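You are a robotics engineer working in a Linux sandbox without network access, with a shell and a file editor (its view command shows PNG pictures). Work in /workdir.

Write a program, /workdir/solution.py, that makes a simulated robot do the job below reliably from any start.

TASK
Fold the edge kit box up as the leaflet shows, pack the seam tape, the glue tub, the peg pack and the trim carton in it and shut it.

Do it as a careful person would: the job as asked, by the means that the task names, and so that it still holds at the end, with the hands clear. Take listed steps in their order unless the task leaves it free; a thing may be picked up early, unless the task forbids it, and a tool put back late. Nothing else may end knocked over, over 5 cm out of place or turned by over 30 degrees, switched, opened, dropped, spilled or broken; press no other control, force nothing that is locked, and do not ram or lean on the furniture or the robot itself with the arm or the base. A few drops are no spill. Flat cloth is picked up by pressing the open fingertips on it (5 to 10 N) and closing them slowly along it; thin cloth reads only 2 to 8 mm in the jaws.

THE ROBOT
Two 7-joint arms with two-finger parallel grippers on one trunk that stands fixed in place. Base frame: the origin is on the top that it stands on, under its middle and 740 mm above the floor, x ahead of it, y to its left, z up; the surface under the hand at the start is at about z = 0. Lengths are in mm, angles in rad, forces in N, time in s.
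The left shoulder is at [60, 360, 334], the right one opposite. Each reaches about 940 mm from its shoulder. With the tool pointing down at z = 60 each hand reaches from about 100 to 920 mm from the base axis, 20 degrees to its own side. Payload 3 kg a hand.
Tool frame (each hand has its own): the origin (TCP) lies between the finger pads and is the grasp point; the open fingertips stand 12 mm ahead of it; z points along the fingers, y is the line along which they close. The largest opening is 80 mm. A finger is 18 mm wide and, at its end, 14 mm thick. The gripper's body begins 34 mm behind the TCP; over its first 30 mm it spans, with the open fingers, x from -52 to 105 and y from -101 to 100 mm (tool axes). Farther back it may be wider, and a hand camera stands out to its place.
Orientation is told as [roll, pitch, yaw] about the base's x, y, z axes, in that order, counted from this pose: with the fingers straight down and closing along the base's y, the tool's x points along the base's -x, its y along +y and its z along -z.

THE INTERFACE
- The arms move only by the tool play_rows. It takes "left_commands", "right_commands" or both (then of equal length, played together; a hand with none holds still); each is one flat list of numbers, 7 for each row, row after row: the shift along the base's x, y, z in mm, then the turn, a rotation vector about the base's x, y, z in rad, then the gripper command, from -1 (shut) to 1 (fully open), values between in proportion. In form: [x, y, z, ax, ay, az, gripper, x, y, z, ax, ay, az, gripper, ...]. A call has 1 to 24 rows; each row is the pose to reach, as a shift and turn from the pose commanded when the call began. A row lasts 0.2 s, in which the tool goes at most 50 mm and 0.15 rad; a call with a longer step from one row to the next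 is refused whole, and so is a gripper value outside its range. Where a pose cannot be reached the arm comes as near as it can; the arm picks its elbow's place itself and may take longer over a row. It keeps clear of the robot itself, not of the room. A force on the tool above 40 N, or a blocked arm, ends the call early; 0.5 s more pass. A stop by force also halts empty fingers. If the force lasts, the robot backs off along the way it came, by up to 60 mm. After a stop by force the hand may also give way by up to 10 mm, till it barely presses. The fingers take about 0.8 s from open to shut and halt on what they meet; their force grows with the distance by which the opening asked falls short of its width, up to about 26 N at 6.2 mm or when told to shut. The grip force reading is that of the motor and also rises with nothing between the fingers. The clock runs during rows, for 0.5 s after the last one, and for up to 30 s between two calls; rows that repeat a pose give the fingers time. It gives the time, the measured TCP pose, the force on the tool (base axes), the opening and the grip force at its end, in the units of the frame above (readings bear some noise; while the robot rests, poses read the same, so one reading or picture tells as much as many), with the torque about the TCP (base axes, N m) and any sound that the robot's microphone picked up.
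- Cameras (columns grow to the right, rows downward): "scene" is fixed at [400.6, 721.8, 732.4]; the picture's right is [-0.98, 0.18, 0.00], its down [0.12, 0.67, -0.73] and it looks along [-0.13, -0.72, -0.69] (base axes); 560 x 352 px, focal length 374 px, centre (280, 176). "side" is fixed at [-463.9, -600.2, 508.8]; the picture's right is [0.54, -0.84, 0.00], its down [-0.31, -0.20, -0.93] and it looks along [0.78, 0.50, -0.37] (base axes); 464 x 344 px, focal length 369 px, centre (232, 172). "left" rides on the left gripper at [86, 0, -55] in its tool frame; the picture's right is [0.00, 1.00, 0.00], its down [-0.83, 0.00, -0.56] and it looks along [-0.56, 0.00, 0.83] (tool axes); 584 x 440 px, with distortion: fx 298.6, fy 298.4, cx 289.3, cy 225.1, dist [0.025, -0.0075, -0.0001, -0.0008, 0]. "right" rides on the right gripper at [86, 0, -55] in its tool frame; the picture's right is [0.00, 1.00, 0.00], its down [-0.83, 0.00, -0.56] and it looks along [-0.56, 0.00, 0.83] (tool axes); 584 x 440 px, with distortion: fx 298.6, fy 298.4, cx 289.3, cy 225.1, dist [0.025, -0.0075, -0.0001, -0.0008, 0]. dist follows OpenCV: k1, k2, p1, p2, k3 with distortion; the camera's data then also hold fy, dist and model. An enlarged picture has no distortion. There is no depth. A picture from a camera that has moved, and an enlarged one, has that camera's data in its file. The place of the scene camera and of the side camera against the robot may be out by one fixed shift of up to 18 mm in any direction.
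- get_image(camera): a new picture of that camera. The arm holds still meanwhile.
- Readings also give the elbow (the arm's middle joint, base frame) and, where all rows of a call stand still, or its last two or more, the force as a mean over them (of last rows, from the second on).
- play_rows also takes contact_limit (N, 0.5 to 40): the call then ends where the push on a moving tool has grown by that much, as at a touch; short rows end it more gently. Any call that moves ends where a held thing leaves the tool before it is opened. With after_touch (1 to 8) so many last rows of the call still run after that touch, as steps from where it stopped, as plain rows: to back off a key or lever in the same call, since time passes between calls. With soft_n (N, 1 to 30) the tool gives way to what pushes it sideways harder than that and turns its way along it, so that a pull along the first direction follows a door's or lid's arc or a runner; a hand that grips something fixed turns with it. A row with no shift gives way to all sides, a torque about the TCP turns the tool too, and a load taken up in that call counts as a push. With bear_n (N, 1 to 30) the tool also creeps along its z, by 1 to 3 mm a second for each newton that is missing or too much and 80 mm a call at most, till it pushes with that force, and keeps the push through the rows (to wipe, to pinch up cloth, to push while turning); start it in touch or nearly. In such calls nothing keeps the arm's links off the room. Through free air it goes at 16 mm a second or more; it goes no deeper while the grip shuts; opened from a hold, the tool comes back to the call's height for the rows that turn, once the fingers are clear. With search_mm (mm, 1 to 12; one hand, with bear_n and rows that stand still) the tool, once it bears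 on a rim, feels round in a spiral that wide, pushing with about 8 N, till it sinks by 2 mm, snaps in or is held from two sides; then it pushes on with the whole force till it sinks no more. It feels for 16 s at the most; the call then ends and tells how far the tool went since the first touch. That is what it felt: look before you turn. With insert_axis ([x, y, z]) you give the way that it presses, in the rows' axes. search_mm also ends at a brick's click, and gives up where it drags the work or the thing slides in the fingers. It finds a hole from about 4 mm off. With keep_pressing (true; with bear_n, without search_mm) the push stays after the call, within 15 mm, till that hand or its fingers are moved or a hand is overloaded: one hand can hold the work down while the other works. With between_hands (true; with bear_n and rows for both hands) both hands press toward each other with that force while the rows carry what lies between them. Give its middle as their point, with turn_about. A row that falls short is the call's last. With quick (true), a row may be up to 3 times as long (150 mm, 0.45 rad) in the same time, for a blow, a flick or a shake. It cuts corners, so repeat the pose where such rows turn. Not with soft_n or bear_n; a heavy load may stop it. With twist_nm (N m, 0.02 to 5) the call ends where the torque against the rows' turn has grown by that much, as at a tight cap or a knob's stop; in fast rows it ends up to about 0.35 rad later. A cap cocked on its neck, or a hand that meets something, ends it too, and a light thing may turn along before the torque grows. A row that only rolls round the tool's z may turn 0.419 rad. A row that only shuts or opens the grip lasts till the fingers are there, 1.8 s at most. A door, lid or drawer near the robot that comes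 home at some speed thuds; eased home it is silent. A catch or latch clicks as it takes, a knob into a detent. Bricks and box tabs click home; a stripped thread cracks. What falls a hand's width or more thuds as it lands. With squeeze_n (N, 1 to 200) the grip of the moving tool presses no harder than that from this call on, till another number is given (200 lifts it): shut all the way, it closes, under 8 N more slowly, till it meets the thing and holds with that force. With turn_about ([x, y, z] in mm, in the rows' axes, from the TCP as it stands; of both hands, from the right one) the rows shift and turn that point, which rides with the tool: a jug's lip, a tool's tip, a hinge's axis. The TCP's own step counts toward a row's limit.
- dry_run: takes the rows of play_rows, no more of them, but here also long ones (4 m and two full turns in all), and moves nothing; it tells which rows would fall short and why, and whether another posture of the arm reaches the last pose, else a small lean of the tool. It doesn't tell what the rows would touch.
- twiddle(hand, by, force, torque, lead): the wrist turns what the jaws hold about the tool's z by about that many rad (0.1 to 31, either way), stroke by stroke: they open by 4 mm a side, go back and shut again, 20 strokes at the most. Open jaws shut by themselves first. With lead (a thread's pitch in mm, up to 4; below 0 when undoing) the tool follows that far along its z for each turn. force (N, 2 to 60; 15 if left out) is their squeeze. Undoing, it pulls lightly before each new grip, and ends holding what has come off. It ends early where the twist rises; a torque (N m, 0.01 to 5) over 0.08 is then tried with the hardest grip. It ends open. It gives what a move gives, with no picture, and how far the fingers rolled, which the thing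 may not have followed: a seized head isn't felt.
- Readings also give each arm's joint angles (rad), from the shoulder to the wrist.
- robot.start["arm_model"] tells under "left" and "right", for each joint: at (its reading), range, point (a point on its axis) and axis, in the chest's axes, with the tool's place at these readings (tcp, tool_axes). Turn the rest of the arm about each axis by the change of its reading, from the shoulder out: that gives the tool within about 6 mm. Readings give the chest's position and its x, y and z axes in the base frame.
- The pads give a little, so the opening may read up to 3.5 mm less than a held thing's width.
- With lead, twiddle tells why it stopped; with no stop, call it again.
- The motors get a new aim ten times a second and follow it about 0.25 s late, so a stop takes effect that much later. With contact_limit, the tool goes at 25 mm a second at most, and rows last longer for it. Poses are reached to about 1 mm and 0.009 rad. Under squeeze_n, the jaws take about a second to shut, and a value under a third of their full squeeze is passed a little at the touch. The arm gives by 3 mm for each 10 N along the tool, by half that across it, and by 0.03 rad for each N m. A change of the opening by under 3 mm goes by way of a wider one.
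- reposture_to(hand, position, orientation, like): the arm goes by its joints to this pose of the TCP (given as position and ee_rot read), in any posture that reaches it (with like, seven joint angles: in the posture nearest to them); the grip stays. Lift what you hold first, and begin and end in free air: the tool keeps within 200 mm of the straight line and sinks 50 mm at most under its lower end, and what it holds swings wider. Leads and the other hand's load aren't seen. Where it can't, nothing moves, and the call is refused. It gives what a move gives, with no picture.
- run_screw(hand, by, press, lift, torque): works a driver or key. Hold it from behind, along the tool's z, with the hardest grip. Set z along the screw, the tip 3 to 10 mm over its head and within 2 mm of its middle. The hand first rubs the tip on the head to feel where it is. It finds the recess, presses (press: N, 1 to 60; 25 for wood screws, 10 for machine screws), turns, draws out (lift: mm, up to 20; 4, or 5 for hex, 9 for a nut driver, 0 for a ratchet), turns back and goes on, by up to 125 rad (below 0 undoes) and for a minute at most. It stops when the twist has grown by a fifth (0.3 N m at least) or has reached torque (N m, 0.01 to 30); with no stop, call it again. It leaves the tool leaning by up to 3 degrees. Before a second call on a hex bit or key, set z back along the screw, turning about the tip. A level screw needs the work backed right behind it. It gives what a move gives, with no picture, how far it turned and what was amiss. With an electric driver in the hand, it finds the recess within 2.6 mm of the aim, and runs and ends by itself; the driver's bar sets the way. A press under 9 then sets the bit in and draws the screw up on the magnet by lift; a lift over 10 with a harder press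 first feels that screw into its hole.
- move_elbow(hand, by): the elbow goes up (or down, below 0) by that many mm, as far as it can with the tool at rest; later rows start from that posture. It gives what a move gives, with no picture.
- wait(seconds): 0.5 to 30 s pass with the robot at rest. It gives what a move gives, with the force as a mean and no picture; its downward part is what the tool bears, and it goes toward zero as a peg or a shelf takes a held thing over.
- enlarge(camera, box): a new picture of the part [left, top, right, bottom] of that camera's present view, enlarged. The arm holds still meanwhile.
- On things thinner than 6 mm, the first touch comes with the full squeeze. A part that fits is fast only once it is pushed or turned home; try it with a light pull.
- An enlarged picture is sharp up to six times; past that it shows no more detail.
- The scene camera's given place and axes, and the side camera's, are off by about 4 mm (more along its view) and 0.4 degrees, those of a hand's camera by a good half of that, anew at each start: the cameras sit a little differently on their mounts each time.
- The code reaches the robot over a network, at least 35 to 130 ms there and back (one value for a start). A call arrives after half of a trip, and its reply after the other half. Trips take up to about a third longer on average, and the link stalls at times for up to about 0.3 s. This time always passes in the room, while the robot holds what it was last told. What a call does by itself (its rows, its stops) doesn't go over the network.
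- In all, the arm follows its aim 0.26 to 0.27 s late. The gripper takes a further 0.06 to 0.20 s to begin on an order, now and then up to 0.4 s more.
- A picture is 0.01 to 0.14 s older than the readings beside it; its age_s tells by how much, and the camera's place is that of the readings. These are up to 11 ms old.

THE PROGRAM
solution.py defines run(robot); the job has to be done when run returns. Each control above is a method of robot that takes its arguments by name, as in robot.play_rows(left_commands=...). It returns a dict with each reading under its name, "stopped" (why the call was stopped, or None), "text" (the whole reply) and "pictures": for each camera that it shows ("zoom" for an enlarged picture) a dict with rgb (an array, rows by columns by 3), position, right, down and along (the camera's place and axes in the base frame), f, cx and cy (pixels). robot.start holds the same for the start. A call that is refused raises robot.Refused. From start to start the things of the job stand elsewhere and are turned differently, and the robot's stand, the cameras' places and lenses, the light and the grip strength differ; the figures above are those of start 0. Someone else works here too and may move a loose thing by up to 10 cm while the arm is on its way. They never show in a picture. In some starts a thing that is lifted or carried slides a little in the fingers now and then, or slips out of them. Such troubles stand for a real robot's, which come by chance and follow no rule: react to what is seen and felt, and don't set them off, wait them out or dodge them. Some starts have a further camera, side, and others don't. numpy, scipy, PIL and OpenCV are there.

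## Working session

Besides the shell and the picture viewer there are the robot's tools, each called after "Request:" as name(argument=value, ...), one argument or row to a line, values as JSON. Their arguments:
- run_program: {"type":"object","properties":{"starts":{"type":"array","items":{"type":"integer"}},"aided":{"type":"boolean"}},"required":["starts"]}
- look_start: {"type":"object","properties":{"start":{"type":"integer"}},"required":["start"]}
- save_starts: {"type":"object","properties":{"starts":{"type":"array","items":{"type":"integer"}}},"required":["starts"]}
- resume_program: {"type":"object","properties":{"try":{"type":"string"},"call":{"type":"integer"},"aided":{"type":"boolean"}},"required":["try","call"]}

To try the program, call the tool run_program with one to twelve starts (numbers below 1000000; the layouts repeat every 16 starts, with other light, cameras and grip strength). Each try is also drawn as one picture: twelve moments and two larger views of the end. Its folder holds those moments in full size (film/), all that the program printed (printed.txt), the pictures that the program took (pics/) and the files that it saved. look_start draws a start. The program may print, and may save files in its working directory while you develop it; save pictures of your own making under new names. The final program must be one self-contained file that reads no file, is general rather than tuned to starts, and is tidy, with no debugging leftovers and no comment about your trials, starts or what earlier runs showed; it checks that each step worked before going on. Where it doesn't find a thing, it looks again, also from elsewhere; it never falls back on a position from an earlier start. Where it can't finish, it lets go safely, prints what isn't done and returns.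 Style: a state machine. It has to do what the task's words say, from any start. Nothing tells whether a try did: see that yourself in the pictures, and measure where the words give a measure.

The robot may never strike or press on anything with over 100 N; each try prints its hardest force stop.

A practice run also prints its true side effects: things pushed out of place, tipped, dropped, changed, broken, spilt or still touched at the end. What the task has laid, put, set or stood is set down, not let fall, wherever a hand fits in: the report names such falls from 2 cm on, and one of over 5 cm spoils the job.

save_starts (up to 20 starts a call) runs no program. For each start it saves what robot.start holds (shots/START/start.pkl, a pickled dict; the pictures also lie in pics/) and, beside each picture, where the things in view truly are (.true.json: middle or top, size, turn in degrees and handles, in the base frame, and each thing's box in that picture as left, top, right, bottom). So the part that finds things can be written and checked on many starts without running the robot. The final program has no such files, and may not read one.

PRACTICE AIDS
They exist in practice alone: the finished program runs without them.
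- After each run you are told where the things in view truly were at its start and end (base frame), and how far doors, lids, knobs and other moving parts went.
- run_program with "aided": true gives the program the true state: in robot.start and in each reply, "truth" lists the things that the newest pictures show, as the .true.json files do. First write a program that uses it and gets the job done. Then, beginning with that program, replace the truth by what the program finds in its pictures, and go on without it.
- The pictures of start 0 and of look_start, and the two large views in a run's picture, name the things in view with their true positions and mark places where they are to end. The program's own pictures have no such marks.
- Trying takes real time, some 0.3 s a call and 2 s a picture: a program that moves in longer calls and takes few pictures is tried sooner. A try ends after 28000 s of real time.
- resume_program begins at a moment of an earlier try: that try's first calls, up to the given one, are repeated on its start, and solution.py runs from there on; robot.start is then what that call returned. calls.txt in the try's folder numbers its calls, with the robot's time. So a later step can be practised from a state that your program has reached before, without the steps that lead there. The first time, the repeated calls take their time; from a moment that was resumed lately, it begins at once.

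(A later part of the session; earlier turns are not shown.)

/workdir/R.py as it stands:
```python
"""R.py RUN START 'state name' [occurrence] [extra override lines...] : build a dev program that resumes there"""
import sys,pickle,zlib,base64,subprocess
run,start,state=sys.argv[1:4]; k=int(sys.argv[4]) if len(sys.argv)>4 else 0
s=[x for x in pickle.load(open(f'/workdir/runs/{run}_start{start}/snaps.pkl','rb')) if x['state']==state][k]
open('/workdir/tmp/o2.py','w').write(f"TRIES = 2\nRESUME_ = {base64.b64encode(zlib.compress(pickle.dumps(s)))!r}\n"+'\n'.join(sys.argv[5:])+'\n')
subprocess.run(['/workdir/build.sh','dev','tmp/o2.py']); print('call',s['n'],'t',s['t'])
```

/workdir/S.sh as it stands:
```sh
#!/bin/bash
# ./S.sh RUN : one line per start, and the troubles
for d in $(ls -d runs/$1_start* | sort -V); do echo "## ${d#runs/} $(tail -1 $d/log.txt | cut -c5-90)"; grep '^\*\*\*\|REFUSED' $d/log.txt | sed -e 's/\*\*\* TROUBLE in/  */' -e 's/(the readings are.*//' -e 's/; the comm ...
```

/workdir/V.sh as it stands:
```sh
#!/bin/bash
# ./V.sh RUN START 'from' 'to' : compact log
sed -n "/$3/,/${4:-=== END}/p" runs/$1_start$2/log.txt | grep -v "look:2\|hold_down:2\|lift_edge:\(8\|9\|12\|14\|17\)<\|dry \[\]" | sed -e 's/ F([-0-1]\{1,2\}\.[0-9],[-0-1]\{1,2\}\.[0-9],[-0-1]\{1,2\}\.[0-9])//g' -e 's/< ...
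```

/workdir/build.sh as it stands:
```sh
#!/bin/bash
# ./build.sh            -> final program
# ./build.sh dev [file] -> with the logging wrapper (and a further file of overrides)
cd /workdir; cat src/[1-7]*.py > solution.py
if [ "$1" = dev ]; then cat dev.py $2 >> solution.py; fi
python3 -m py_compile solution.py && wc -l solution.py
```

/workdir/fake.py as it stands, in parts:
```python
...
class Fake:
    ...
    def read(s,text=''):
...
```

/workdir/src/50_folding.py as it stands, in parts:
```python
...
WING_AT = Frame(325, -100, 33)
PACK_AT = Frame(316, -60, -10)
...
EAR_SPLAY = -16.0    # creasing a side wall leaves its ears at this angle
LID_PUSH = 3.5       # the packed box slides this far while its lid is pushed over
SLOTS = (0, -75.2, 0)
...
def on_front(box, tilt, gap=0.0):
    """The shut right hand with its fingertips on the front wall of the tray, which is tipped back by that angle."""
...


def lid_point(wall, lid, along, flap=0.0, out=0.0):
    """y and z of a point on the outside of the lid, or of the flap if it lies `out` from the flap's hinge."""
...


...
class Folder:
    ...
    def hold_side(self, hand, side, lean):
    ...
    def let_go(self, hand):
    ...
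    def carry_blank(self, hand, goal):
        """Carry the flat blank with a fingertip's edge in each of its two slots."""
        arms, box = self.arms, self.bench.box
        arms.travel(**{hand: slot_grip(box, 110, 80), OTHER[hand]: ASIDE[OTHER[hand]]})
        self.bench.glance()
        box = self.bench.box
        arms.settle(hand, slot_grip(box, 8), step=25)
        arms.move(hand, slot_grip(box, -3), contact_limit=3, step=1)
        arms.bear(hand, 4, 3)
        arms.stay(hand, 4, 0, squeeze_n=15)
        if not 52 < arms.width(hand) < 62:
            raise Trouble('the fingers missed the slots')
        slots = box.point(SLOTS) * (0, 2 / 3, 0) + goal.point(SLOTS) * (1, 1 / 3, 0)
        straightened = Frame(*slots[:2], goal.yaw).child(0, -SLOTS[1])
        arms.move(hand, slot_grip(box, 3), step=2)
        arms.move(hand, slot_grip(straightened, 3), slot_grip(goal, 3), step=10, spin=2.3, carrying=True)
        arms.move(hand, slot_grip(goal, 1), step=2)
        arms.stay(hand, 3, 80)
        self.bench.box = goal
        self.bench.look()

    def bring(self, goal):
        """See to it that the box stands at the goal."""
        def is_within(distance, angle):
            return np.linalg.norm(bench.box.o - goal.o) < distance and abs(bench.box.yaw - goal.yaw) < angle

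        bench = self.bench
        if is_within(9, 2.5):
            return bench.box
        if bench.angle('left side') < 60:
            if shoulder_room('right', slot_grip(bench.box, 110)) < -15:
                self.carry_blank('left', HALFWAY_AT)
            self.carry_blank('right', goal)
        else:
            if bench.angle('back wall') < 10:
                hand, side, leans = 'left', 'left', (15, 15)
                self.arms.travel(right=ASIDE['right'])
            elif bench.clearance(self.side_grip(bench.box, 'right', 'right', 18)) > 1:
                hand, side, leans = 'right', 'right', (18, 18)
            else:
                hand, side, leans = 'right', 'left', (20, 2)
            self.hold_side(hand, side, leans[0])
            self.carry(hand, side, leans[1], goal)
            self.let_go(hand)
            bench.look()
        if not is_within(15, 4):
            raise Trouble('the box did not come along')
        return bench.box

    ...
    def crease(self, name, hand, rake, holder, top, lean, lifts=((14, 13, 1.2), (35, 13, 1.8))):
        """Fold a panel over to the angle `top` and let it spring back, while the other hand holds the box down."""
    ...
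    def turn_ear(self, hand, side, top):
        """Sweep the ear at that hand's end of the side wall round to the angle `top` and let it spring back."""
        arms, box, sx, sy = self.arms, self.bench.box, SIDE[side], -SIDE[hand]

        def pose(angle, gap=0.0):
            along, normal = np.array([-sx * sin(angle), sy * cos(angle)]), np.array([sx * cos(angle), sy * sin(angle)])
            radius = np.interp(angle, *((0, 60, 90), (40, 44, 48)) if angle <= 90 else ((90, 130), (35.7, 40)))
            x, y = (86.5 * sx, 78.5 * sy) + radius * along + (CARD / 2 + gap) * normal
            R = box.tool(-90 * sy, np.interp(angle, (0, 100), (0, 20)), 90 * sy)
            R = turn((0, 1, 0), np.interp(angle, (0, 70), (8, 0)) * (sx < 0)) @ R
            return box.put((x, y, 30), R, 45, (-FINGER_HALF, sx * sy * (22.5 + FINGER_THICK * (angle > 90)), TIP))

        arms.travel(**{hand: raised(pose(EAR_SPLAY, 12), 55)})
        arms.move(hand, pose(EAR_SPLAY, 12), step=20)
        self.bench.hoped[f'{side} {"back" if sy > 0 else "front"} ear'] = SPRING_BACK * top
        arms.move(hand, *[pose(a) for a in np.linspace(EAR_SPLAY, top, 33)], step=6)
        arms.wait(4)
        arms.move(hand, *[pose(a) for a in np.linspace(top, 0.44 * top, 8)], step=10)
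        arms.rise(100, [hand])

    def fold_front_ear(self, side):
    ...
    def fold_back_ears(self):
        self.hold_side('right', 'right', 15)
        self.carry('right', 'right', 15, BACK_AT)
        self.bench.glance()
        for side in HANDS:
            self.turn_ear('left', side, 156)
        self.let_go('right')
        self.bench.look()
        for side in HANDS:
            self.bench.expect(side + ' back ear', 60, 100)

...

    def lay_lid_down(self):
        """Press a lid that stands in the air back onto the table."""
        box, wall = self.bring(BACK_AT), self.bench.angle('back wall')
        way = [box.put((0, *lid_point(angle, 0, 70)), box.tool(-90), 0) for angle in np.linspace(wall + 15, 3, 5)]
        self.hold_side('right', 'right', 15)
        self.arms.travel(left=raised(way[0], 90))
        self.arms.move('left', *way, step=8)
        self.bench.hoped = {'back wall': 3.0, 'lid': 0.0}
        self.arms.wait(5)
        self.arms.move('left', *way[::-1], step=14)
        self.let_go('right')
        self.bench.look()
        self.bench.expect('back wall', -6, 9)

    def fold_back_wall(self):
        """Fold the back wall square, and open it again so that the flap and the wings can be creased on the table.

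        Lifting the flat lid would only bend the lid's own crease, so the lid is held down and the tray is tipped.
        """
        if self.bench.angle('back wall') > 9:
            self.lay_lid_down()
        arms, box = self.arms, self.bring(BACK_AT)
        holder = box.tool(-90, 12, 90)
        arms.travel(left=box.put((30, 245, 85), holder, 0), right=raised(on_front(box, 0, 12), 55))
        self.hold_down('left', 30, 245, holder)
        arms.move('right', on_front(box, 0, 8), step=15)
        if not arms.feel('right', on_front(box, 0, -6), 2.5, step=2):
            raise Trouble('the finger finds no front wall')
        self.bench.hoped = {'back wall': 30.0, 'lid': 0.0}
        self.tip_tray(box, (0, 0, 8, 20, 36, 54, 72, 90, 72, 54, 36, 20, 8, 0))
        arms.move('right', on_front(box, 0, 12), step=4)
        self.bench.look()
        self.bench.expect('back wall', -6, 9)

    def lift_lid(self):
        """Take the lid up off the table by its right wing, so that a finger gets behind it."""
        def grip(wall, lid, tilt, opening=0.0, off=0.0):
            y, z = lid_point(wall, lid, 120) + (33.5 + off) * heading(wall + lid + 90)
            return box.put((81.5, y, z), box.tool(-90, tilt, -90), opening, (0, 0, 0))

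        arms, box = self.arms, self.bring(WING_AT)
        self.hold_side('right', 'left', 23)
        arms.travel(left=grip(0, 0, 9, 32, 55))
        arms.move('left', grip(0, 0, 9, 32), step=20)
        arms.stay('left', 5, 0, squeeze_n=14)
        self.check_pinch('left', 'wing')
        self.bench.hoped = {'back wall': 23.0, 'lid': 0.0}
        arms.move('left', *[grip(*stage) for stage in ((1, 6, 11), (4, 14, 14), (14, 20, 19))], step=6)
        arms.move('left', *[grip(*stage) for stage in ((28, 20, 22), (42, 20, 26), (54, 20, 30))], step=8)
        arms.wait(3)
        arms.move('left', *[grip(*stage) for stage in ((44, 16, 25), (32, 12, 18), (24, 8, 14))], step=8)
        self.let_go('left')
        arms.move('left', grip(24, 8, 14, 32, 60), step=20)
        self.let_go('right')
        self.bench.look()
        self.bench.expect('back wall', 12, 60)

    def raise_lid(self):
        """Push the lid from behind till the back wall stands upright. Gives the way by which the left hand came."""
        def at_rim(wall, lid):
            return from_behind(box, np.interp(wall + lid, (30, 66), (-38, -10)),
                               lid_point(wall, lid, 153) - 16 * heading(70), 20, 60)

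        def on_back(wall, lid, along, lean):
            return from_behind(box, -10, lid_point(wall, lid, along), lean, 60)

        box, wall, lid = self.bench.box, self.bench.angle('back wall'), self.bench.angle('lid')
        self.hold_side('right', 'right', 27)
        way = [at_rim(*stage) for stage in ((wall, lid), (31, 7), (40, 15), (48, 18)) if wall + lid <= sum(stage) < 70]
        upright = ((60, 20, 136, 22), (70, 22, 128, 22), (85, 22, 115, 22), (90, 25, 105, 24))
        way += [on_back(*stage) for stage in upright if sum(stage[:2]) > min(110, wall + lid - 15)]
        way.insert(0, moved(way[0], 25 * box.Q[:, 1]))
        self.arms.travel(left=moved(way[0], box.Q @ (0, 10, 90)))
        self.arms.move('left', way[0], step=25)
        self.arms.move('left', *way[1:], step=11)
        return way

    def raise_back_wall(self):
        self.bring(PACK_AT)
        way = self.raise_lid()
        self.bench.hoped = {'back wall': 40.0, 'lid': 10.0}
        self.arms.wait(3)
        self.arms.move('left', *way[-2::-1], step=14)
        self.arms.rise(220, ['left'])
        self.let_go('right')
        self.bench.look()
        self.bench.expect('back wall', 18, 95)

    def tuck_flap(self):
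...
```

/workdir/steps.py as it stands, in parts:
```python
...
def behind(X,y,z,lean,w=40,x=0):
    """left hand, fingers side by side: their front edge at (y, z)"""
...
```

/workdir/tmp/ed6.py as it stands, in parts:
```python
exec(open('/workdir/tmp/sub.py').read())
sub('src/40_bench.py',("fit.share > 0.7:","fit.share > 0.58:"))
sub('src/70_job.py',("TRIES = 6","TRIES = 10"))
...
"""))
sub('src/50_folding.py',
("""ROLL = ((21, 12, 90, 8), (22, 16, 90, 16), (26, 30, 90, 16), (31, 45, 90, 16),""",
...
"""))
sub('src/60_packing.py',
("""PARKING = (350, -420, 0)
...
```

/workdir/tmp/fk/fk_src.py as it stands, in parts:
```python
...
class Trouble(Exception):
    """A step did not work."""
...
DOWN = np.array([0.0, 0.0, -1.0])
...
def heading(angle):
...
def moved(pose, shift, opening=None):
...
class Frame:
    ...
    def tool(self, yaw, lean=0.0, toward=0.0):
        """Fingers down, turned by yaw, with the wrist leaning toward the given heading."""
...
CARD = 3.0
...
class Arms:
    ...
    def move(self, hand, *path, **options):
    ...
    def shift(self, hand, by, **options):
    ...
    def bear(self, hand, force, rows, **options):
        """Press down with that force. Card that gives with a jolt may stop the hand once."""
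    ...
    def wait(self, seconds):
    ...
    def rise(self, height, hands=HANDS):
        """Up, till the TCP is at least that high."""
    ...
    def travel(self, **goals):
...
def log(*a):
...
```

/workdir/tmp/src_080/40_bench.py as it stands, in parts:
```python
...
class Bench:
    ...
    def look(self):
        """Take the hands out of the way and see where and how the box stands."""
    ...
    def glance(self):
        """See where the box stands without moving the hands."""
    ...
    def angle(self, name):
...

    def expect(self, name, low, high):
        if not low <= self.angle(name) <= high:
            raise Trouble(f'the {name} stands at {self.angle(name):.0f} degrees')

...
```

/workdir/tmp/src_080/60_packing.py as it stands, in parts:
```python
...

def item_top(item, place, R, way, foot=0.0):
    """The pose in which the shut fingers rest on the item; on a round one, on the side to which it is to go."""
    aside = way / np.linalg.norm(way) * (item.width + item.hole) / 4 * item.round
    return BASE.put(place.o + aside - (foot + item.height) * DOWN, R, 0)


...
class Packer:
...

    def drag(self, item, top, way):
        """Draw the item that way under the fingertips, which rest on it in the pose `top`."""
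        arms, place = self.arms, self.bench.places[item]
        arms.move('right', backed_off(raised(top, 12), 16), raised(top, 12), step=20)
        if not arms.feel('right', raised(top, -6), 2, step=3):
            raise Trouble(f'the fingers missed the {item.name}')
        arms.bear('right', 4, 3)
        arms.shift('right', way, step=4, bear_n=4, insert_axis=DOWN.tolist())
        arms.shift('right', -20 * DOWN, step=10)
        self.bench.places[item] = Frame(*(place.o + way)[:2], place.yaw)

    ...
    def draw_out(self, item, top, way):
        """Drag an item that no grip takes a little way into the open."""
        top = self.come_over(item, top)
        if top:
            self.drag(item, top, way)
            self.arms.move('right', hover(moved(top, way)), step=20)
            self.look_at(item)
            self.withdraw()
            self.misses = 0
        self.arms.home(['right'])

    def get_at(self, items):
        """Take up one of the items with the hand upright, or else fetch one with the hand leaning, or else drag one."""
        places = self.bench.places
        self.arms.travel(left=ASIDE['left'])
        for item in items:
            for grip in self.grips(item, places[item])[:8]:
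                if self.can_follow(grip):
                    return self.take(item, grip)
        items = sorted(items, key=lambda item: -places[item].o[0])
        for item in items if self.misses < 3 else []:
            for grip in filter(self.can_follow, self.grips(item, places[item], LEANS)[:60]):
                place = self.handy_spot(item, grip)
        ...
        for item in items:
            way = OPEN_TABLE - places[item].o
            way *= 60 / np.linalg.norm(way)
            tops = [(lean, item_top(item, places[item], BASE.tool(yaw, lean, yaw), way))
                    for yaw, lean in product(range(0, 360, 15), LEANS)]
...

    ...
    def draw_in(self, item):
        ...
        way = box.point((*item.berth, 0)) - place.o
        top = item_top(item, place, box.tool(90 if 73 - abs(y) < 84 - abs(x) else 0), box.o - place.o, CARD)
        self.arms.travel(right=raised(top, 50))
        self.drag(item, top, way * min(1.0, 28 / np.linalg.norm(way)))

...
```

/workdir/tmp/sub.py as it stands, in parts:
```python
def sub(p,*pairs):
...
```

```bash
cd /workdir && for d in runs/079_start*; do echo -n "${d#runs/079_} "; sed -n '/=== lift the lid/,/=== pack the seam/p' $d/log.txt | grep FIT | grep -o 'BW=[-0-9/]* LID=[-0-9/]*' | tr '\n' '|'; sed -n '/=== shut the lid/,$p' $d/log.txt | grep FIT | grep -o 'BW=[-0-9/]* LID=[-0-9/]*' | tr '\n' '|'; echo; done; ./V.sh 088 208 '=== lift the lid' '=== shut the lid' | grep 'FIT\|lift_lid\|raise_'| cut -c1-140; sed -n '/^def align_box/,/^def search_box/p' src/20_vision.py | head -60
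```

```text
start208 BW=23/-0 LID=1/1|BW=23/22 LID=-1/1|BW=43/42 LID=9/10|BW=108/88 LID=92/93|
start209 BW=22/-0 LID=3/2|BW=20/21 LID=3/2|BW=41/42 LID=10/9|BW=106/88 LID=92/94|
start210 BW=23/-0 LID=1/2|BW=25/22 LID=-3/1|BW=42/42 LID=9/9|BW=86/86 LID=92/80|BW=87/88 LID=92/94|
start211 BW=21/-0 LID=5/5|BW=23/21 LID=2/5|BW=43/42 LID=8/9|BW=87/88 LID=92/93|
start212 BW=22/-0 LID=4/3|BW=22/23 LID=4/3|BW=41/42 LID=11/9|BW=111/88 LID=91/93|
start214 BW=22/-0 LID=2/1|BW=20/22 LID=2/0|BW=24/26 LID=8/6|BW=109/88 LID=92/93|
start215 BW=21/-0 LID=5/5|BW=22/21 LID=3/5|BW=42/42 LID=9/9|BW=100/88 LID=92/94|
start216 BW=21/-0 LID=4/3|BW=23/21 LID=0/3|BW=42/42 LID=9/9|BW=85/86 LID=81/80|BW=102/88 LID=93/94|
start218 BW=23/-0 LID=1/1|BW=22/23 LID=1/0|BW=44/42 LID=6/10|BW=99/87 LID=92/93|
start220 BW=22/-0 LID=4/4|BW=21/21 LID=3/3|BW=42/42 LID=9/9|
start222 BW=24/-0 LID=-1/-0|BW=24/24 LID=-0/-0|BW=41/42 LID=11/9|BW=109/86 LID=92/81|BW=109/88 LID=92/94|
start223 BW=22/-0 LID=3/2|BW=22/23 LID=2/2|BW=40/42 LID=12/9|BW=100/88 LID=92/94|
433 lift_lid:8   L(82,252,78) w31.6 |  (324,-99,33)
434 lift_lid:9   L(81,252,22) w31.6 |  (324,-99,33)
435 lift_lid:10   L(81,252,22) w2.9 | RW=90 (324,-99,33)
436 lift_lid:13   L(81,220,96) F(3,7,3) w2.9 R(-86,-45,24) F(-4,-7,0) w2.4 | LID=-4 BW=36 (324,-102,32)
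437 lift_lid:14   L(82,122,157) F(4,2,5) w2.9 R(-86,-45,24) F(-2,-5,-0) w2.4 | LID=10 BW=66 (324,-101,32)
438 lift_lid:15 wait  L(82,121,157) F(3,2,5) w2.9 R(-86,-45,23) F(-2,-4,0) w2.4 |  (324,-101,32)
439 lift_lid:16   L(82,212,100) F(-2,-3,-1) w2.9 R(-86,-45,23) F(1,2,1) w2.4 | LID=7 BW=30 (323,-99,33)
441 lift_lid:18   L(83,181,152) w31.7 |  (323,-99,33)
  FIT ok 0.1s (322,-99,33) n332 0.93 err(-0,0,0) BW=14/12 LID=-3/1
  FIT ok 0.1s (316,-56,-9) n315 0.88 err(0,-0,0) BW=15/11 LID=-5/1
461 raise_lid:15   L(-36,319,109) w60.3 ql(0.07,-0.27,0.24,3.02,0.92,0.51,-2.28) |  (316,-57,-9)
462 raise_lid:16   L(-35,309,19) w60.3 |  (316,-57,-9)
463 raise_lid:17   L(-11,132,173) w60.3 | LID=10 (316,-57,-9)
464 raise_lid:17   L(-10,48,142) w60.3 R(86,-45,24) w2.9 | LID=24 BW=90 (316,-57,-9)
465 raise_back_wall:4 wait  |  (316,-57,-9)
466 raise_back_wall:5   L(-37,282,20) w60.3 | LID=6 (316,-57,-9)
467 raise_back_wall:5   L(-37,307,19) w60.3 | FL=48 LID=4 (317,-56,-9)
468 raise_back_wall:6   L(-39,308,208) w60.3 | BW=14 (317,-57,-9)
  FIT ok 0.1s (317,-57,-9) n309 0.87 err(0,-1,-0) BW=18/14 LID=-1/5
  FIT ok 0.1s (316,-57,-9) n304 0.85 err(-0,-1,-0) BW=15/14 LID=4/5
  FIT ok 0.1s (317,-57,-9) n244 0.68 err(-0,-0,0) BW=19/14 LID=-8/5
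  FIT ok 0.1s (317,-57,-9) n311 0.87 err(-0,-1,-0) BW=17/14 LID=2/5
  FIT ok 0.1s (317,-57,-9) n248 0.68 err(-0,-0,0) BW=19/14 LID=-8/5
  FIT ok 0.1s (317,-58,-9) n316 0.89 err(-0,-1,0) BW=17/14 LID=2/5
def align_box(views, box, folds, free=()):
    """Move the box and its free folds, in ever smaller steps, till it covers the most card: cover, place, folds."""
    evidence = [view.card - view.table for view in views]

    def cover(x):
        bodies = plates(Frame(*x[:3]), {**folds, **dict(zip(free, x[3:]))})
        return sum(cv2.sumElems(layer * view.silhouette(bodies))[0] for view, layer in zip(views, evidence))

    x = np.array([*box.o[:2], box.yaw] + [folds.get(name, 0.0) for name in free])
    best = cover(x)
    for size in (12, 12, 6, 6, 3):
        for step in np.diag([size, size, size / 3] + [size / 2] * len(free)):
            for signed in (step, -step):
                for _ in range(5):
                    score = cover(x + signed)
                    if score < best + 10:
                        break
                    x, best = x + signed, score
    return best, Frame(*x[:3]), {**folds, **dict(zip(free, x[3:]))}


def fit_box(views, box, folds, free=(), seats=(), reaches=(10, 6, 4, 3, 3)):
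    """Fit the box's place, the free fold angles and the given camera seats to the card's outline."""
    def unpack(x):
        for k, seat in enumerate(seats):
            seat[:] = x[3 + len(free) + 6 * k:][:6]
        return Frame(*x[:3]), {**folds, **dict(zip(free, x[3:]))}

    def misses(x, seen):
        points = rims(*unpack(x))[0]
        return np.concatenate([((view.project(points[index]) - uv) * normal).sum(1)
                               for view, (index, normal, uv, _) in zip(views, seen)])

    prior = np.array([*box.o[:2], box.yaw] + [folds.get(name, 0.0) for name in free] + [0.0] * 6 * len(seats))
    spread = np.array([30, 30, 10] + [3] * len(free) + [1.5, 1.5, 3, 0.15, 0.15, 0.15] * len(seats))
    x = prior.copy()
    for reach in reaches:
        seen = [view.edges(*unpack(x), reach) for view in views]
        miss = misses(x, seen)
        slope = np.stack([(misses(x + step, seen) - miss) / 0.05 for step in 0.05 * np.eye(len(x))], 1)
        change = np.zeros(len(x))
        for scale in np.geomspace(reach, reach / 4, 5):
            weighted = slope.T / (1 + ((miss + slope @ change) / scale) ** 2)
            change = -np.linalg.solve(weighted @ slope + np.diag(spread ** -2.0),
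                                      weighted @ miss + (x - prior) / spread ** 2)
        x += change
    matched = int((np.abs(misses(x, seen)) < 1.5).sum())
    return Fit(*unpack(x), matched, matched / max(1, sum(len(s[3]) for s in seen)))
```

```bash
cd /workdir && for d in runs/079_start208 runs/079_start209 runs/079_start211 runs/079_start214 runs/088_start208; do echo "${d#runs/}: $(sed -n '/=== crease the left wing/,$p' $d/log.txt | grep -v FIT | grep 'FL=' | sed -e 's/^\([0-9]*\) \(t[0-9]* \)\?\([a-z_]*:[0-9]*\).*\(FL=[0-9]*\).*/\3 \4/' | tr '\n' ',')"; done; python3 tmp/show.py 088_start208 $(grep -A3 '^469 ' runs/088_start208/log.txt >/dev/null; echo 472 473); cat tmp/show.py | head -20; ls runs/088_start208/pics | sed -n 14,24p | tr '\n' ' '
```

```text
079_start208: tuck_flap:37 FL=74,tuck_flap:39 FL=75,tuck_flap:42 FL=99,tuck_flap:44 FL=96,tuck_flap:47 FL=91,shut_lid:8 FL=86,
079_start209: tuck_flap:37 FL=72,tuck_flap:39 FL=74,tuck_flap:42 FL=98,tuck_flap:44 FL=94,tuck_flap:47 FL=92,shut_lid:8 FL=86,
079_start211: tuck_flap:37 FL=74,tuck_flap:42 FL=100,tuck_flap:45 FL=103,tuck_flap:47 FL=91,shut_lid:8 FL=86,
079_start214: tuck_flap:37 FL=72,tuck_flap:42 FL=99,tuck_flap:44 FL=98,tuck_flap:47 FL=92,shut_lid:8 FL=86,
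088_start208: raise_back_wall:5 FL=48,raise_lid:17 FL=52,tuck_flap:37 FL=72,tuck_flap:39 FL=74,tuck_flap:42 FL=99,tuck_flap:44 FL=94,tuck_flap:45 FL=92,shut_lid:8 FL=86,
import sys
exec(open('/workdir/tmp/lib.py').read())
d='runs/'+sys.argv[1]; fm=file_map(d)
fs=[fm[int(n)] for n in sys.argv[2:]]; print(fs)
ims=[cv2.imread(f) for f in fs]
while len(ims)%3 and len(ims)>3: ims.append(ims[0]*0)
rows=[np.hstack(ims[i:i+3]) for i in range(0,len(ims),3)]
cv2.imwrite('/workdir/tmp/m.png',np.vstack(rows))
452_right.png 463_left.json 463_left.png 464_right.json 464_right.png 484_left.json 484_left.png 485_right.json 485_right.png 503_left.json 503_left.png Traceback (most recent call last):
  File "/workdir/tmp/show.py", line 4, in <module>
    fs=[fm[int(n)] for n in sys.argv[2:]]; print(fs)
        ~~^^^^^^^^
KeyError: 472
```

```bash
cd /workdir && python3 - <<'EOF'
import cv2, numpy as np, glob
fs=sorted(glob.glob('runs/088_start208/pics/*.png')); print([f.split('/')[-1][:-4] for f in fs])
d='runs/088_start208/pics/'
ims=[cv2.imread(d+n+'.png') for n in ('484_left','485_right')]
cv2.imwrite('tmp/m.png',np.hstack(ims))
EOF
grep -n 'FL=' runs/079_start208/log.txt | cut -c1-60 | head -30 | tr '\n' ';' | cut -c1-100; grep -n -B1 'FIT' runs/088_start208/log.txt | grep -v FIT | grep -v '^--' | cut -c1-50 | tail -12
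```

```text
['377_right', '403_left', '404_right', '427_left', '428_right', '451_left', '452_right', '463_left', '464_right', '484_left', '485_right', '503_left', '504_right', '513_left', '514_right', '531_left', '532_right', '537_right', '543_right', '552_left', '553_right', '555_left', '556_right', '558_left', '559_right', '563_left', '564_right', '565_left', '566_right', '568_right', '582_right', '590_right', '593_left', '594_right', '598_right', '605_right', '614_right', '617_left', '618_right', '622_right', '628_right', '638_right', '646_right', '649_left', '650_right', '654_right', '660_right', '670_right', '673_left', '674_right', '706_left', '707_right', '708_left']
328:337 t635 lift_edge:15<crease:8   L(-2.1,333.1,2.0) F(1.0;330:339 t638 lift_edge:22<crease:8   L(
70-396 t758 look:2<crease:15 reposture_to  R(29.0,
81-407 t786 look:2<bring:23 reposture_to  L(132.6,
100-427 t827 look:2<crease:15 reposture_to  L(134.
118-445 t868 look:2<lift_lid:20 reposture_to  R(-4
128-455 t890 look:2<bring:23 reposture_to  R(12.3,
144-472 t934 look:2<raise_back_wall:8 reposture_to
170-503 t984 tour:12<recover:5 reposture_to  R(310
197-532 t1031 look:2<pack:15 reposture_to  R(10.6,
221-555 t1071 look:2<pack:15 reposture_to  R(11.3,
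256-586 t1127 look:2<pack:15 reposture_to  R(10.7,
282-609 t1166 look:2<pack:15 reposture_to  R(10.6,
314-641 t1235 look:2<shut_lid:12 reposture_to  R(9
```

View /workdir/tmp/m.png

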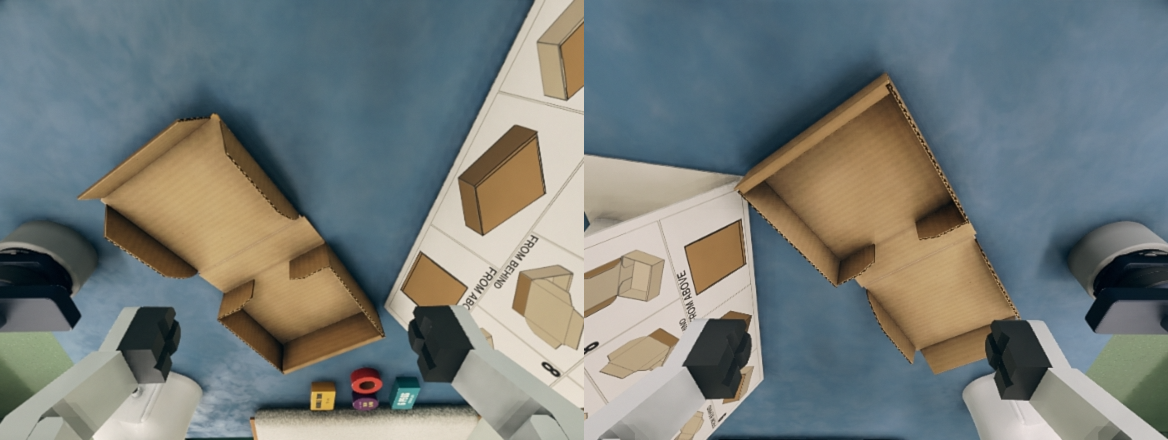

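```bash
cd /workdir && python3 - <<'EOF'
exec(open('/workdir/tmp/sub.py').read())
sub('src/50_folding.py',
("            if bench.angle('back wall') < 10:\n","            if goal is not PACK_AT and bench.angle('back wall') < 20:\n"),
('''        self.bench.hoped = {'back wall': 23.0, 'lid': 0.0}
        arms.move('left', *[grip(*stage) for stage in ((1, 6, 11), (4, 14, 14), (14, 20, 19))], step=6)
        arms.move('left', *[grip(*stage) for stage in ((28, 20, 22), (42, 20, 26), (54, 20, 30))], step=8)
        arms.wait(3)
        arms.move('left', *[grip(*stage) for stage in ((44, 16, 25), (32, 12, 18), (24, 8, 14))], step=8)
        self.let_go('left')
        arms.move('left', grip(24, 8, 14, 32, 60), step=20)
        self.let_go('right')
        self.bench.look()
        self.bench.expect('back wall', 12, 60)
''','''        self.bench.hoped = {'back wall': 13.0, 'lid': 0.0}
        way = [grip(*stage) for stage in ((8, 1, 11), (17, 2, 14), (30, 3, 19), (43, 4, 22), (56, 5, 26), (68, 6, 30))]
        arms.move('left', *way, step=7)
        arms.wait(5)
        arms.move('left', *way[-2:0:-1], step=8)
        self.let_go('left')
        arms.move('left', grip(17, 2, 14, 32, 60), step=20)
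        self.let_go('right')
        self.bench.look()
        if self.bench.lid_slope() < 8:
            raise Trouble('the lid does not stay up')
'''),
("lid_point(wall, lid, 153) - 16 * heading(70), 20, 60)","lid_point(wall, lid, 153) - 14 * heading(70), 20, 60)"),
('''        way = [at_rim(*stage) for stage in ((wall, lid), (31, 7), (40, 15), (48, 18)) if wall + lid <= sum(stage) < 70]
''','''        slanted = ((wall, lid), (22, 4), (32, 6), (44, 10), (53, 13))
        way = [at_rim(*stage) for stage in slanted if wall + lid <= sum(stage) < 70]
'''),
('''        self.bring(PACK_AT)
        way = self.raise_lid()
        self.bench.hoped = {'back wall': 40.0, 'lid': 10.0}
        self.arms.wait(3)
        self.arms.move('left', *way[-2::-1], step=14)
        self.arms.rise(220, ['left'])
        self.let_go('right')
        self.bench.look()
        self.bench.expect('back wall', 18, 95)
''','''        """Stand the back wall and the lid up against the ears, and let them sink back out of the way of the packing."""
        arms, bench, box = self.arms, self.bench, self.bring(PACK_AT)
        way = self.raise_lid()
        bench.hoped = {'back wall': 90.0, 'lid': 24.0}
        arms.wait(2)
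        bench.glance()
        bench.expect('back wall', 70, 110)
        bench.hoped = {'back wall': 15.0, 'lid': 4.0}
        arms.move('left', *way[-2:1:-1], moved(way[2], 30 * box.Q[:, 1]), step=14)
        arms.rise(220, ['left'])
        self.let_go('right')
        bench.look()
'''),
('''        self.let_go('right')
        self.bench.look()
        self.bench.expect('back wall', -6, 9)
''','''        self.let_go('right')
        self.bench.look()
        self.check_flat()
'''),
('''        self.bench.look()
        self.bench.expect('back wall', -6, 9)
''','''        self.bench.look()
        self.check_flat()
'''),
("        if self.bench.angle('back wall') > 9:\n","        if self.bench.lid_slope() > 9:\n"),
('''    def lay_lid_down(self):''','''    def check_flat(self):
        if self.bench.lid_slope() > 9:
            raise Trouble('the lid does not lie on the table')

    def lay_lid_down(self):'''),
)
sub('src/40_bench.py',('''    def expect(self, name''','''    def lid_slope(self):
        """The angle at which the lid's far edge stands over the table, seen from the back wall's crease."""
        return self.angle('back wall') + 0.75 * self.angle('lid')

    def expect(self, name'''))
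EOF
python3 R.py 088 208 'lift the lid' 0 "STOP_AT_ = 'pack the glue tub'"
```

```text
2209 solution.py
call 429 t 826.8
```

```bash
cd /workdir && python3 R.py 079 208 'crease the flap' 0 "PATCH_ = lambda job: setattr(job, 'state', 'crease the back wall')" "STOP_AT_ = 'pack the seam tape'"; cat > Z.sh <<'EOF'
#!/bin/bash
# ./Z.sh RUN : the back wall and lid through the job, per start
for d in $(ls -d runs/$1_start* | sort -V); do echo -n "${d##*start} "; sed -n '/=== crease the back wall/,$p' $d/log.txt | grep 'FIT\|^===' | sed -e 's/^=== \(crease\|pack\|lift\|raise\|shut\|END\).*/#/' -e 's/.* n[0-9]* \([0-9.]*\) .*BW=\([-0-9/]*\) LID=\([-0-9/]*\).*/\1:\2,\3/' | tr '\n' ' '; echo; done
EOF
chmod +x Z.sh
```

```text
2210 solution.py
call 326 t 616.1
```

Request:
resume_program(
  try="079_start208",
  call=326,
  aided=true,
)

```text
start 208: the program ran to its end; ended at 937 s after 151 calls; force stops 0; side effects: none; picture: runs/089_start208/film.png
truly, at the start (base frame, mm): edge kit box middle [216.0, 85.0, 2.0], turned 27.0 degrees; seam tape middle [191.0, -189.0, 10.0], turned -6.0 degrees; edge kit box inside top [215.0, 87.0, 3.0], turned 27.0 degrees; glue tub middle [266.0, -281.0, 12.0], turned -82.0 degrees; peg pack middle [83.0, -235.0, 11.0], turned 92.0 degrees; trim carton middle [406.0, -227.0, 10.0], turned 148.0 degrees; fabric bolt middle [464.0, -480.0, 20.0], turned -89.0 degrees; box leaflet middle [580.0, 83.0, 133.0], turned -99.0 degrees; edge kit box right front ear middle [363.0, 40.0, 2.0], turned to -0.0 degrees (shut 90.0, open 0.0)
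truly, at the end (base frame, mm): edge kit box middle [316.0, -58.0, 2.0], turned -9.0 degrees; seam tape middle [452.0, -311.0, 10.0], turned -5.0 degrees; edge kit box inside top [316.0, -56.0, 3.0], turned -9.0 degrees; glue tub middle [457.0, -374.0, 12.0], turned -82.0 degrees; peg pack middle [531.0, -355.0, 11.0], turned 90.0 degrees; trim carton middle [372.0, -367.0, 10.0], turned 90.0 degrees; edge kit box lid flap middle [349.0, 149.0, 170.0], turned to 61.1 degrees (shut 90.0, open 0.0); edge kit box left lid wing middle [260.0, 108.0, 107.0], turned to 90.6 degrees (shut 90.0, open 0.0); edge kit box lid middle [343.0, 108.0, 93.0], turned to 8.7 degrees (shut 90.0, open 0.0); edge kit box right lid wing middle [422.0, 82.0, 107.0], turned to 89.9 degrees (shut 90.0, open 0.0); edge kit box wall top middle [304.0, -135.0, 51.0], turned to 89.7 degrees (shut 90.0, open 0.0); edge kit box front wall middle [303.0, -139.0, 26.0], turned to 89.4 degrees (shut 90.0, open 0.0); edge kit box inner wall middle [304.0, -131.0, 26.0], turned to 89.5 degrees (shut 90.0, open 0.0); edge kit box right front ear middle [360.0, -144.0, 26.0], turned to 89.6 degrees (shut 90.0, open 0.0); edge kit box left front ear middle [248.0, -126.0, 25.0], turned to 89.6 degrees (shut 90.0, open 0.0); edge kit box right side middle [402.0, -71.0, 26.0], turned to 89.7 degrees (shut 90.0, open 0.0)
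truly, parts that move: edge kit box right front ear turns from 90 (shut) to 0 (open) degrees: -0 at the start, -0 to 90.1 on the way, 89.6 at the end; edge kit box wall top turns from 90 (shut) to 0 (open) degrees: 90 at the start, 89.7 to 90 on the way, 89.7 at the end; edge kit box right back ear turns from 90 (shut) to 0 (open) degrees: 91.9 at the start, 90.6 to 91.9 on the way, 90.6 at the end; edge kit box right side turns from 90 (shut) to 0 (open) degrees: 89.7 at the start, 89.5 to 89.7 on the way, 89.7 at the end; edge kit box left back ear turns from 90 (shut) to 0 (open) degrees: 91.6 at the start, 90.3 to 91.6 on the way, 90.3 at the end; edge kit box inner wall turns from 90 (shut) to 0 (open) degrees: 89.1 at the start, 89.1 to 89.5 on the way, 89.5 at the end; edge kit box front wall turns from 90 (shut) to 0 (open) degrees: 89.4 at the start, 89.4 to 90.5 on the way, 89.4 at the end; edge kit box left side turns from 90 (shut) to 0 (open) degrees: 89.2 at the start, 89.2 to 91.6 on the way, 91.5 at the end
```

```bash
cd /workdir && ./S.sh 089; ./Z.sh 089; ./V.sh 089 208 '=== lift the lid' | grep -v hold_side | cut -c1-150
```

```text
## 089_start208 END state=pack the seam tape call 477 t937 real 372
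208 # 0.97:4/-0,-1/-1 # 0.98:5/5,-1/-0 # 0.97:6/6,0/-0 # 0.95:8/6,-3/-1 0.92:9/8,-3/-0 # 0.84:22/20,-5/-1 # 0.83:21/18,-6/-1 0.72:90/90,24/24 0.83:42/41,7/9 # 
=== lift the lid | call 430 real 205
434 lift_lid:8   L(81,253,77) w31.8 |  (325,-99,33)
435 lift_lid:9   L(81,252,22) w31.8 |  (325,-99,32)
436 lift_lid:10   L(82,252,22) w2.7 | RW=90 (325,-99,33)
437 lift_lid:14   L(81,158,148) F(2,3,2) w3.1 R(-85,-45,25) F(-1,-2,1) w2.5 | LS=91 LID=1 BW=59 (325,-101,32)
438 lift_lid:14   L(81,110,162) F(1,1,2) w2.7 R(-86,-45,25) F(-2,-2,0) w2.5 | FL=59 LID=5 BW=73 (325,-100,32)
439 lift_lid:15 wait  L(81,109,162) F(1,1,2) w2.7 R(-86,-45,25) F(-1,-2,0) w2.5 |  (325,-100,32)
440 lift_lid:16   L(82,233,73) F(-0,-2,-0) w2.7 R(-86,-45,25) F(0,2,1) w2.5 | LID=4 BW=21 (325,-99,33)
441 let_go:1   L(82,233,73) w31.8 | LID=-1 (325,-99,33)
442 lift_lid:18   L(81,214,129) w31.8 |  (325,-99,33)
443 let_go:1   R(-86,-45,25) w31.6 |  (325,-99,33)
  FIT ok 0.1s (324,-100,33) n305 0.84 err(-1,0,-0) BW=22/20 LID=-5/-1
=== raise the back wall | call 448 real 267
452 carry:1   R(-85,-48,25) w2.8 | LS=92 (315,-56,-9) tilt2
453 let_go:1   R(-87,-48,24) w31.7 | BW=18 (316,-56,-9)
  FIT ok 0.1s (316,-56,-9) n297 0.83 err(-0,-0,0) BW=21/18 LID=-6/-1
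462 raise_lid:16   L(-35,314,130) w60.2 ql(0.03,-0.37,0.28,3.03,0.86,0.61,-2.20) |  (316,-57,-9)
463 raise_lid:17   L(-36,303,41) w60.2 |  (316,-57,-9)
464 raise_lid:18   L(-9,114,172) w60.2 | FL=61 LID=7 (315,-57,-8)
465 raise_lid:18   L(-10,48,143) w60.2 | LID=24 (315,-58,-9)
466 raise_back_wall:5 wait  |  (315,-58,-9)
467 view:1 img | BW=90
  FIT ok 0.1s (318,-61,-11) n43 0.72 err(3,-2,-2) BW=90/90 LID=24/24
469 raise_back_wall:9   L(-36,295,70) w60.2 | LID=9 BW=42 (316,-57,-9)
470 raise_back_wall:9   L(-36,299,70) w60.2 |  (316,-57,-9)
471 raise_back_wall:10   L(-35,298,208) w60.2 |  (316,-57,-9)
472 let_go:1   R(86,-44,23) w31.5 |  (316,-57,-9)
  FIT ok 0.1s (315,-58,-9) n232 0.83 err(-0,-1,-0) BW=42/41 LID=7/9
=== END state=pack the seam tape call 477 real 372
```

```bash
cd /workdir && python3 - <<'EOF'
exec(open('/workdir/tmp/sub.py').read())
sub('src/50_folding.py',
('''        """Stand the back wall and the lid up against the ears, and let them sink back out of the way of the packing."""
        arms, bench, box = self.arms, self.bench, self.bring(PACK_AT)
        way = self.raise_lid()
        bench.hoped = {'back wall': 90.0, 'lid': 24.0}
        arms.wait(2)
        bench.glance()
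        bench.expect('back wall', 70, 110)
        bench.hoped = {'back wall': 15.0, 'lid': 4.0}
        arms.move('left', *way[-2:1:-1], moved(way[2], 30 * box.Q[:, 1]), step=14)
        arms.rise(220, ['left'])
        self.let_go('right')
        bench.look()
''','''        box = self.bring(PACK_AT)
        way = self.raise_lid()
        self.bench.hoped = {'back wall': 38.0, 'lid': 8.0}
        self.arms.wait(3)
        self.arms.move('left', *way[-2:1:-1], moved(way[2], 30 * box.Q[:, 1]), step=14)
        self.arms.rise(220, ['left'])
        self.let_go('right')
        self.check_lid(10, 130)
'''),
('''    def check_flat(self):
        if self.bench.lid_slope() > 9:
            raise Trouble('the lid does not lie on the table')
''','''    def check_lid(self, low, high):
        self.bench.look()
        if not low <= self.bench.lid_slope() <= high:
            raise Trouble(f'the lid slopes at {self.bench.lid_slope():.0f} degrees')
'''),
('''        self.let_go('right')
        self.bench.look()
        self.check_flat()
''','''        self.let_go('right')
        self.check_lid(-6, FLAT)
'''),
('''        arms.move('right', on_front(box, 0, 12), step=4)
        self.bench.look()
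        self.check_flat()
''','''        arms.wait(4)
        arms.move('right', on_front(box, 0, 12), step=4)
        self.check_lid(-6, FLAT)
'''),
("        if self.bench.lid_slope() > 9:\n            self.lay","        if self.bench.lid_slope() > FLAT:\n            self.lay"),
('''        self.bench.look()
        if self.bench.lid_slope() < 8:
            raise Trouble('the lid does not stay up')
''','''        self.check_lid(FLAT, 70)
'''),
("self.check_lid(10, 130)","self.check_lid(FLAT, 130)"),
("LID_PUSH = 3.5 ","FLAT = 9.0           # a lid that slopes less than this counts as lying on the table\nLID_PUSH = 3.5 "),
('''        arms.travel(left=grip(0, 0, 9, 32, 55))
        arms.move('left', grip(0, 0, 9, 32), step=20)
''','''        arms.travel(left=grip(slope, 0, 9, 32, 55))
        arms.move('left', grip(slope, 0, 9, 32), step=20)
'''),
('''        arms, box = self.arms, self.bring(WING_AT)
        self.hold_side('right', 'left', 23)
''','''        arms, box, slope = self.arms, self.bring(WING_AT), self.bench.lid_slope()
        self.hold_side('right', 'left', 23)
'''),
("{'back wall': 13.0, 'lid': 0.0}","{'back wall': 20.0, 'lid': 0.0}"),
("((8, 1, 11), (17, 2, 14), (30, 3, 19), (43, 4, 22), (56, 5, 26), (68, 6, 30))]","((12, 1, 11), (21, 2, 14), (32, 3, 19), (44, 3, 22), (57, 4, 26), (70, 4, 30))]"),
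("grip(17, 2, 14, 32, 60)","grip(21, 2, 14, 32, 60)"),
)
sub('src/60_packing.py',
('''def item_top(item, place, R, way, foot=0.0):
    """The pose in which the shut fingers rest on the item; on a round one, on the side to which it is to go."""
    aside = way / np.linalg.norm(way) * (item.width + item.hole) / 4 * item.round
''','''def item_top(item, place, R, way, lead, foot=0.0):
    """The pose in which the shut fingers rest on the item. With `lead` 1 they are ahead on its way, with -1 behind."""
    aside = lead * way / np.linalg.norm(way) * (item.width + item.hole) / 4
'''),
("def drag(self, item, top, way):","def drag(self, item, top, way, force, step):"),
('''        arms.bear('right', 4, 3)
        arms.shift('right', way, step=4, bear_n=4, insert_axis=DOWN.tolist())
''','''        arms.bear('right', force, 3)
        arms.shift('right', way, step=step, bear_n=force, insert_axis=DOWN.tolist())
'''),
("            self.drag(item, top, way)\n","            self.drag(item, top, way, 7, 2.5)\n"),
("way *= 60 / np.linalg.norm(way)","way *= 50 / np.linalg.norm(way)"),
("BASE.tool(yaw, lean, yaw), way))","BASE.tool(yaw, lean, yaw), way, -1))"),
('''        top = item_top(item, place, box.tool(90 if 73 - abs(y) < 84 - abs(x) else 0), box.o - place.o, CARD)
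''','''        R = box.tool(90 if 73 - abs(y) < 84 - abs(x) else 0)
        top = item_top(item, place, R, box.o - place.o, 1 if item.round else 0, CARD)
'''),
("self.drag(item, top, way * min(1.0, 28 / np.linalg.norm(way)))","self.drag(item, top, way * min(1.0, 28 / np.linalg.norm(way)), 4, 4)"),
)
EOF
./build.sh dev tmp/o1.py; awk 'length>120' src/*.py; cat fk.sh; (timeout 500 python3 fake2.py 0 3 2>&1 | tail -8)
```

```text
2203 solution.py
#!/bin/bash
cd /workdir
(timeout 570 python3 fake2.py 0 1 2 3 4 5 6 7 > tmp/a.txt 2>&1 & timeout 570 python3 fake2.py 8 9 10 11 12 13 14 15 > tmp/b.txt 2>&1; wait)
cat tmp/a.txt tmp/b.txt | grep -v "^ *File\|^ *[~^]\|^    [a-z]" | sed -e 's/seam tape/T/g;s/glue tub/G/g;s/peg pack/P/g;s/trim carton/C/g;s/\.0//g;s/ |clear the table//' | cut -c1-150 | head -${1:-90}
   t 1172 seam tape(370.3,-22.9,80.0) glue tub(300.7,-8.6,80.0) peg pack(263.1,-72.0,80.0) trim carton(329.7,-85.8,80.0)
   feet -5 right[-70, 0] @ come_over:3<take:3 |clear the table
   feet -2 right[-45, 0] @ grasp:2<take:5 |clear the table
   feet -6 right[-45, 0] @ convey:1<take:7 |clear the table
   feet 3 right[-45, 0] @ convey:1<set_down:3 |clear the table
   feet 1 left[30, 0] @ hold_side:5<fold_front_ear:1 |turn in the left front ear
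   reach -40  @ look:2<fold_front_ear:6 |turn in the left front ear
   feet -3 left[30, 0] @ lift_edge:18<crease:8 |crease the left wing
```

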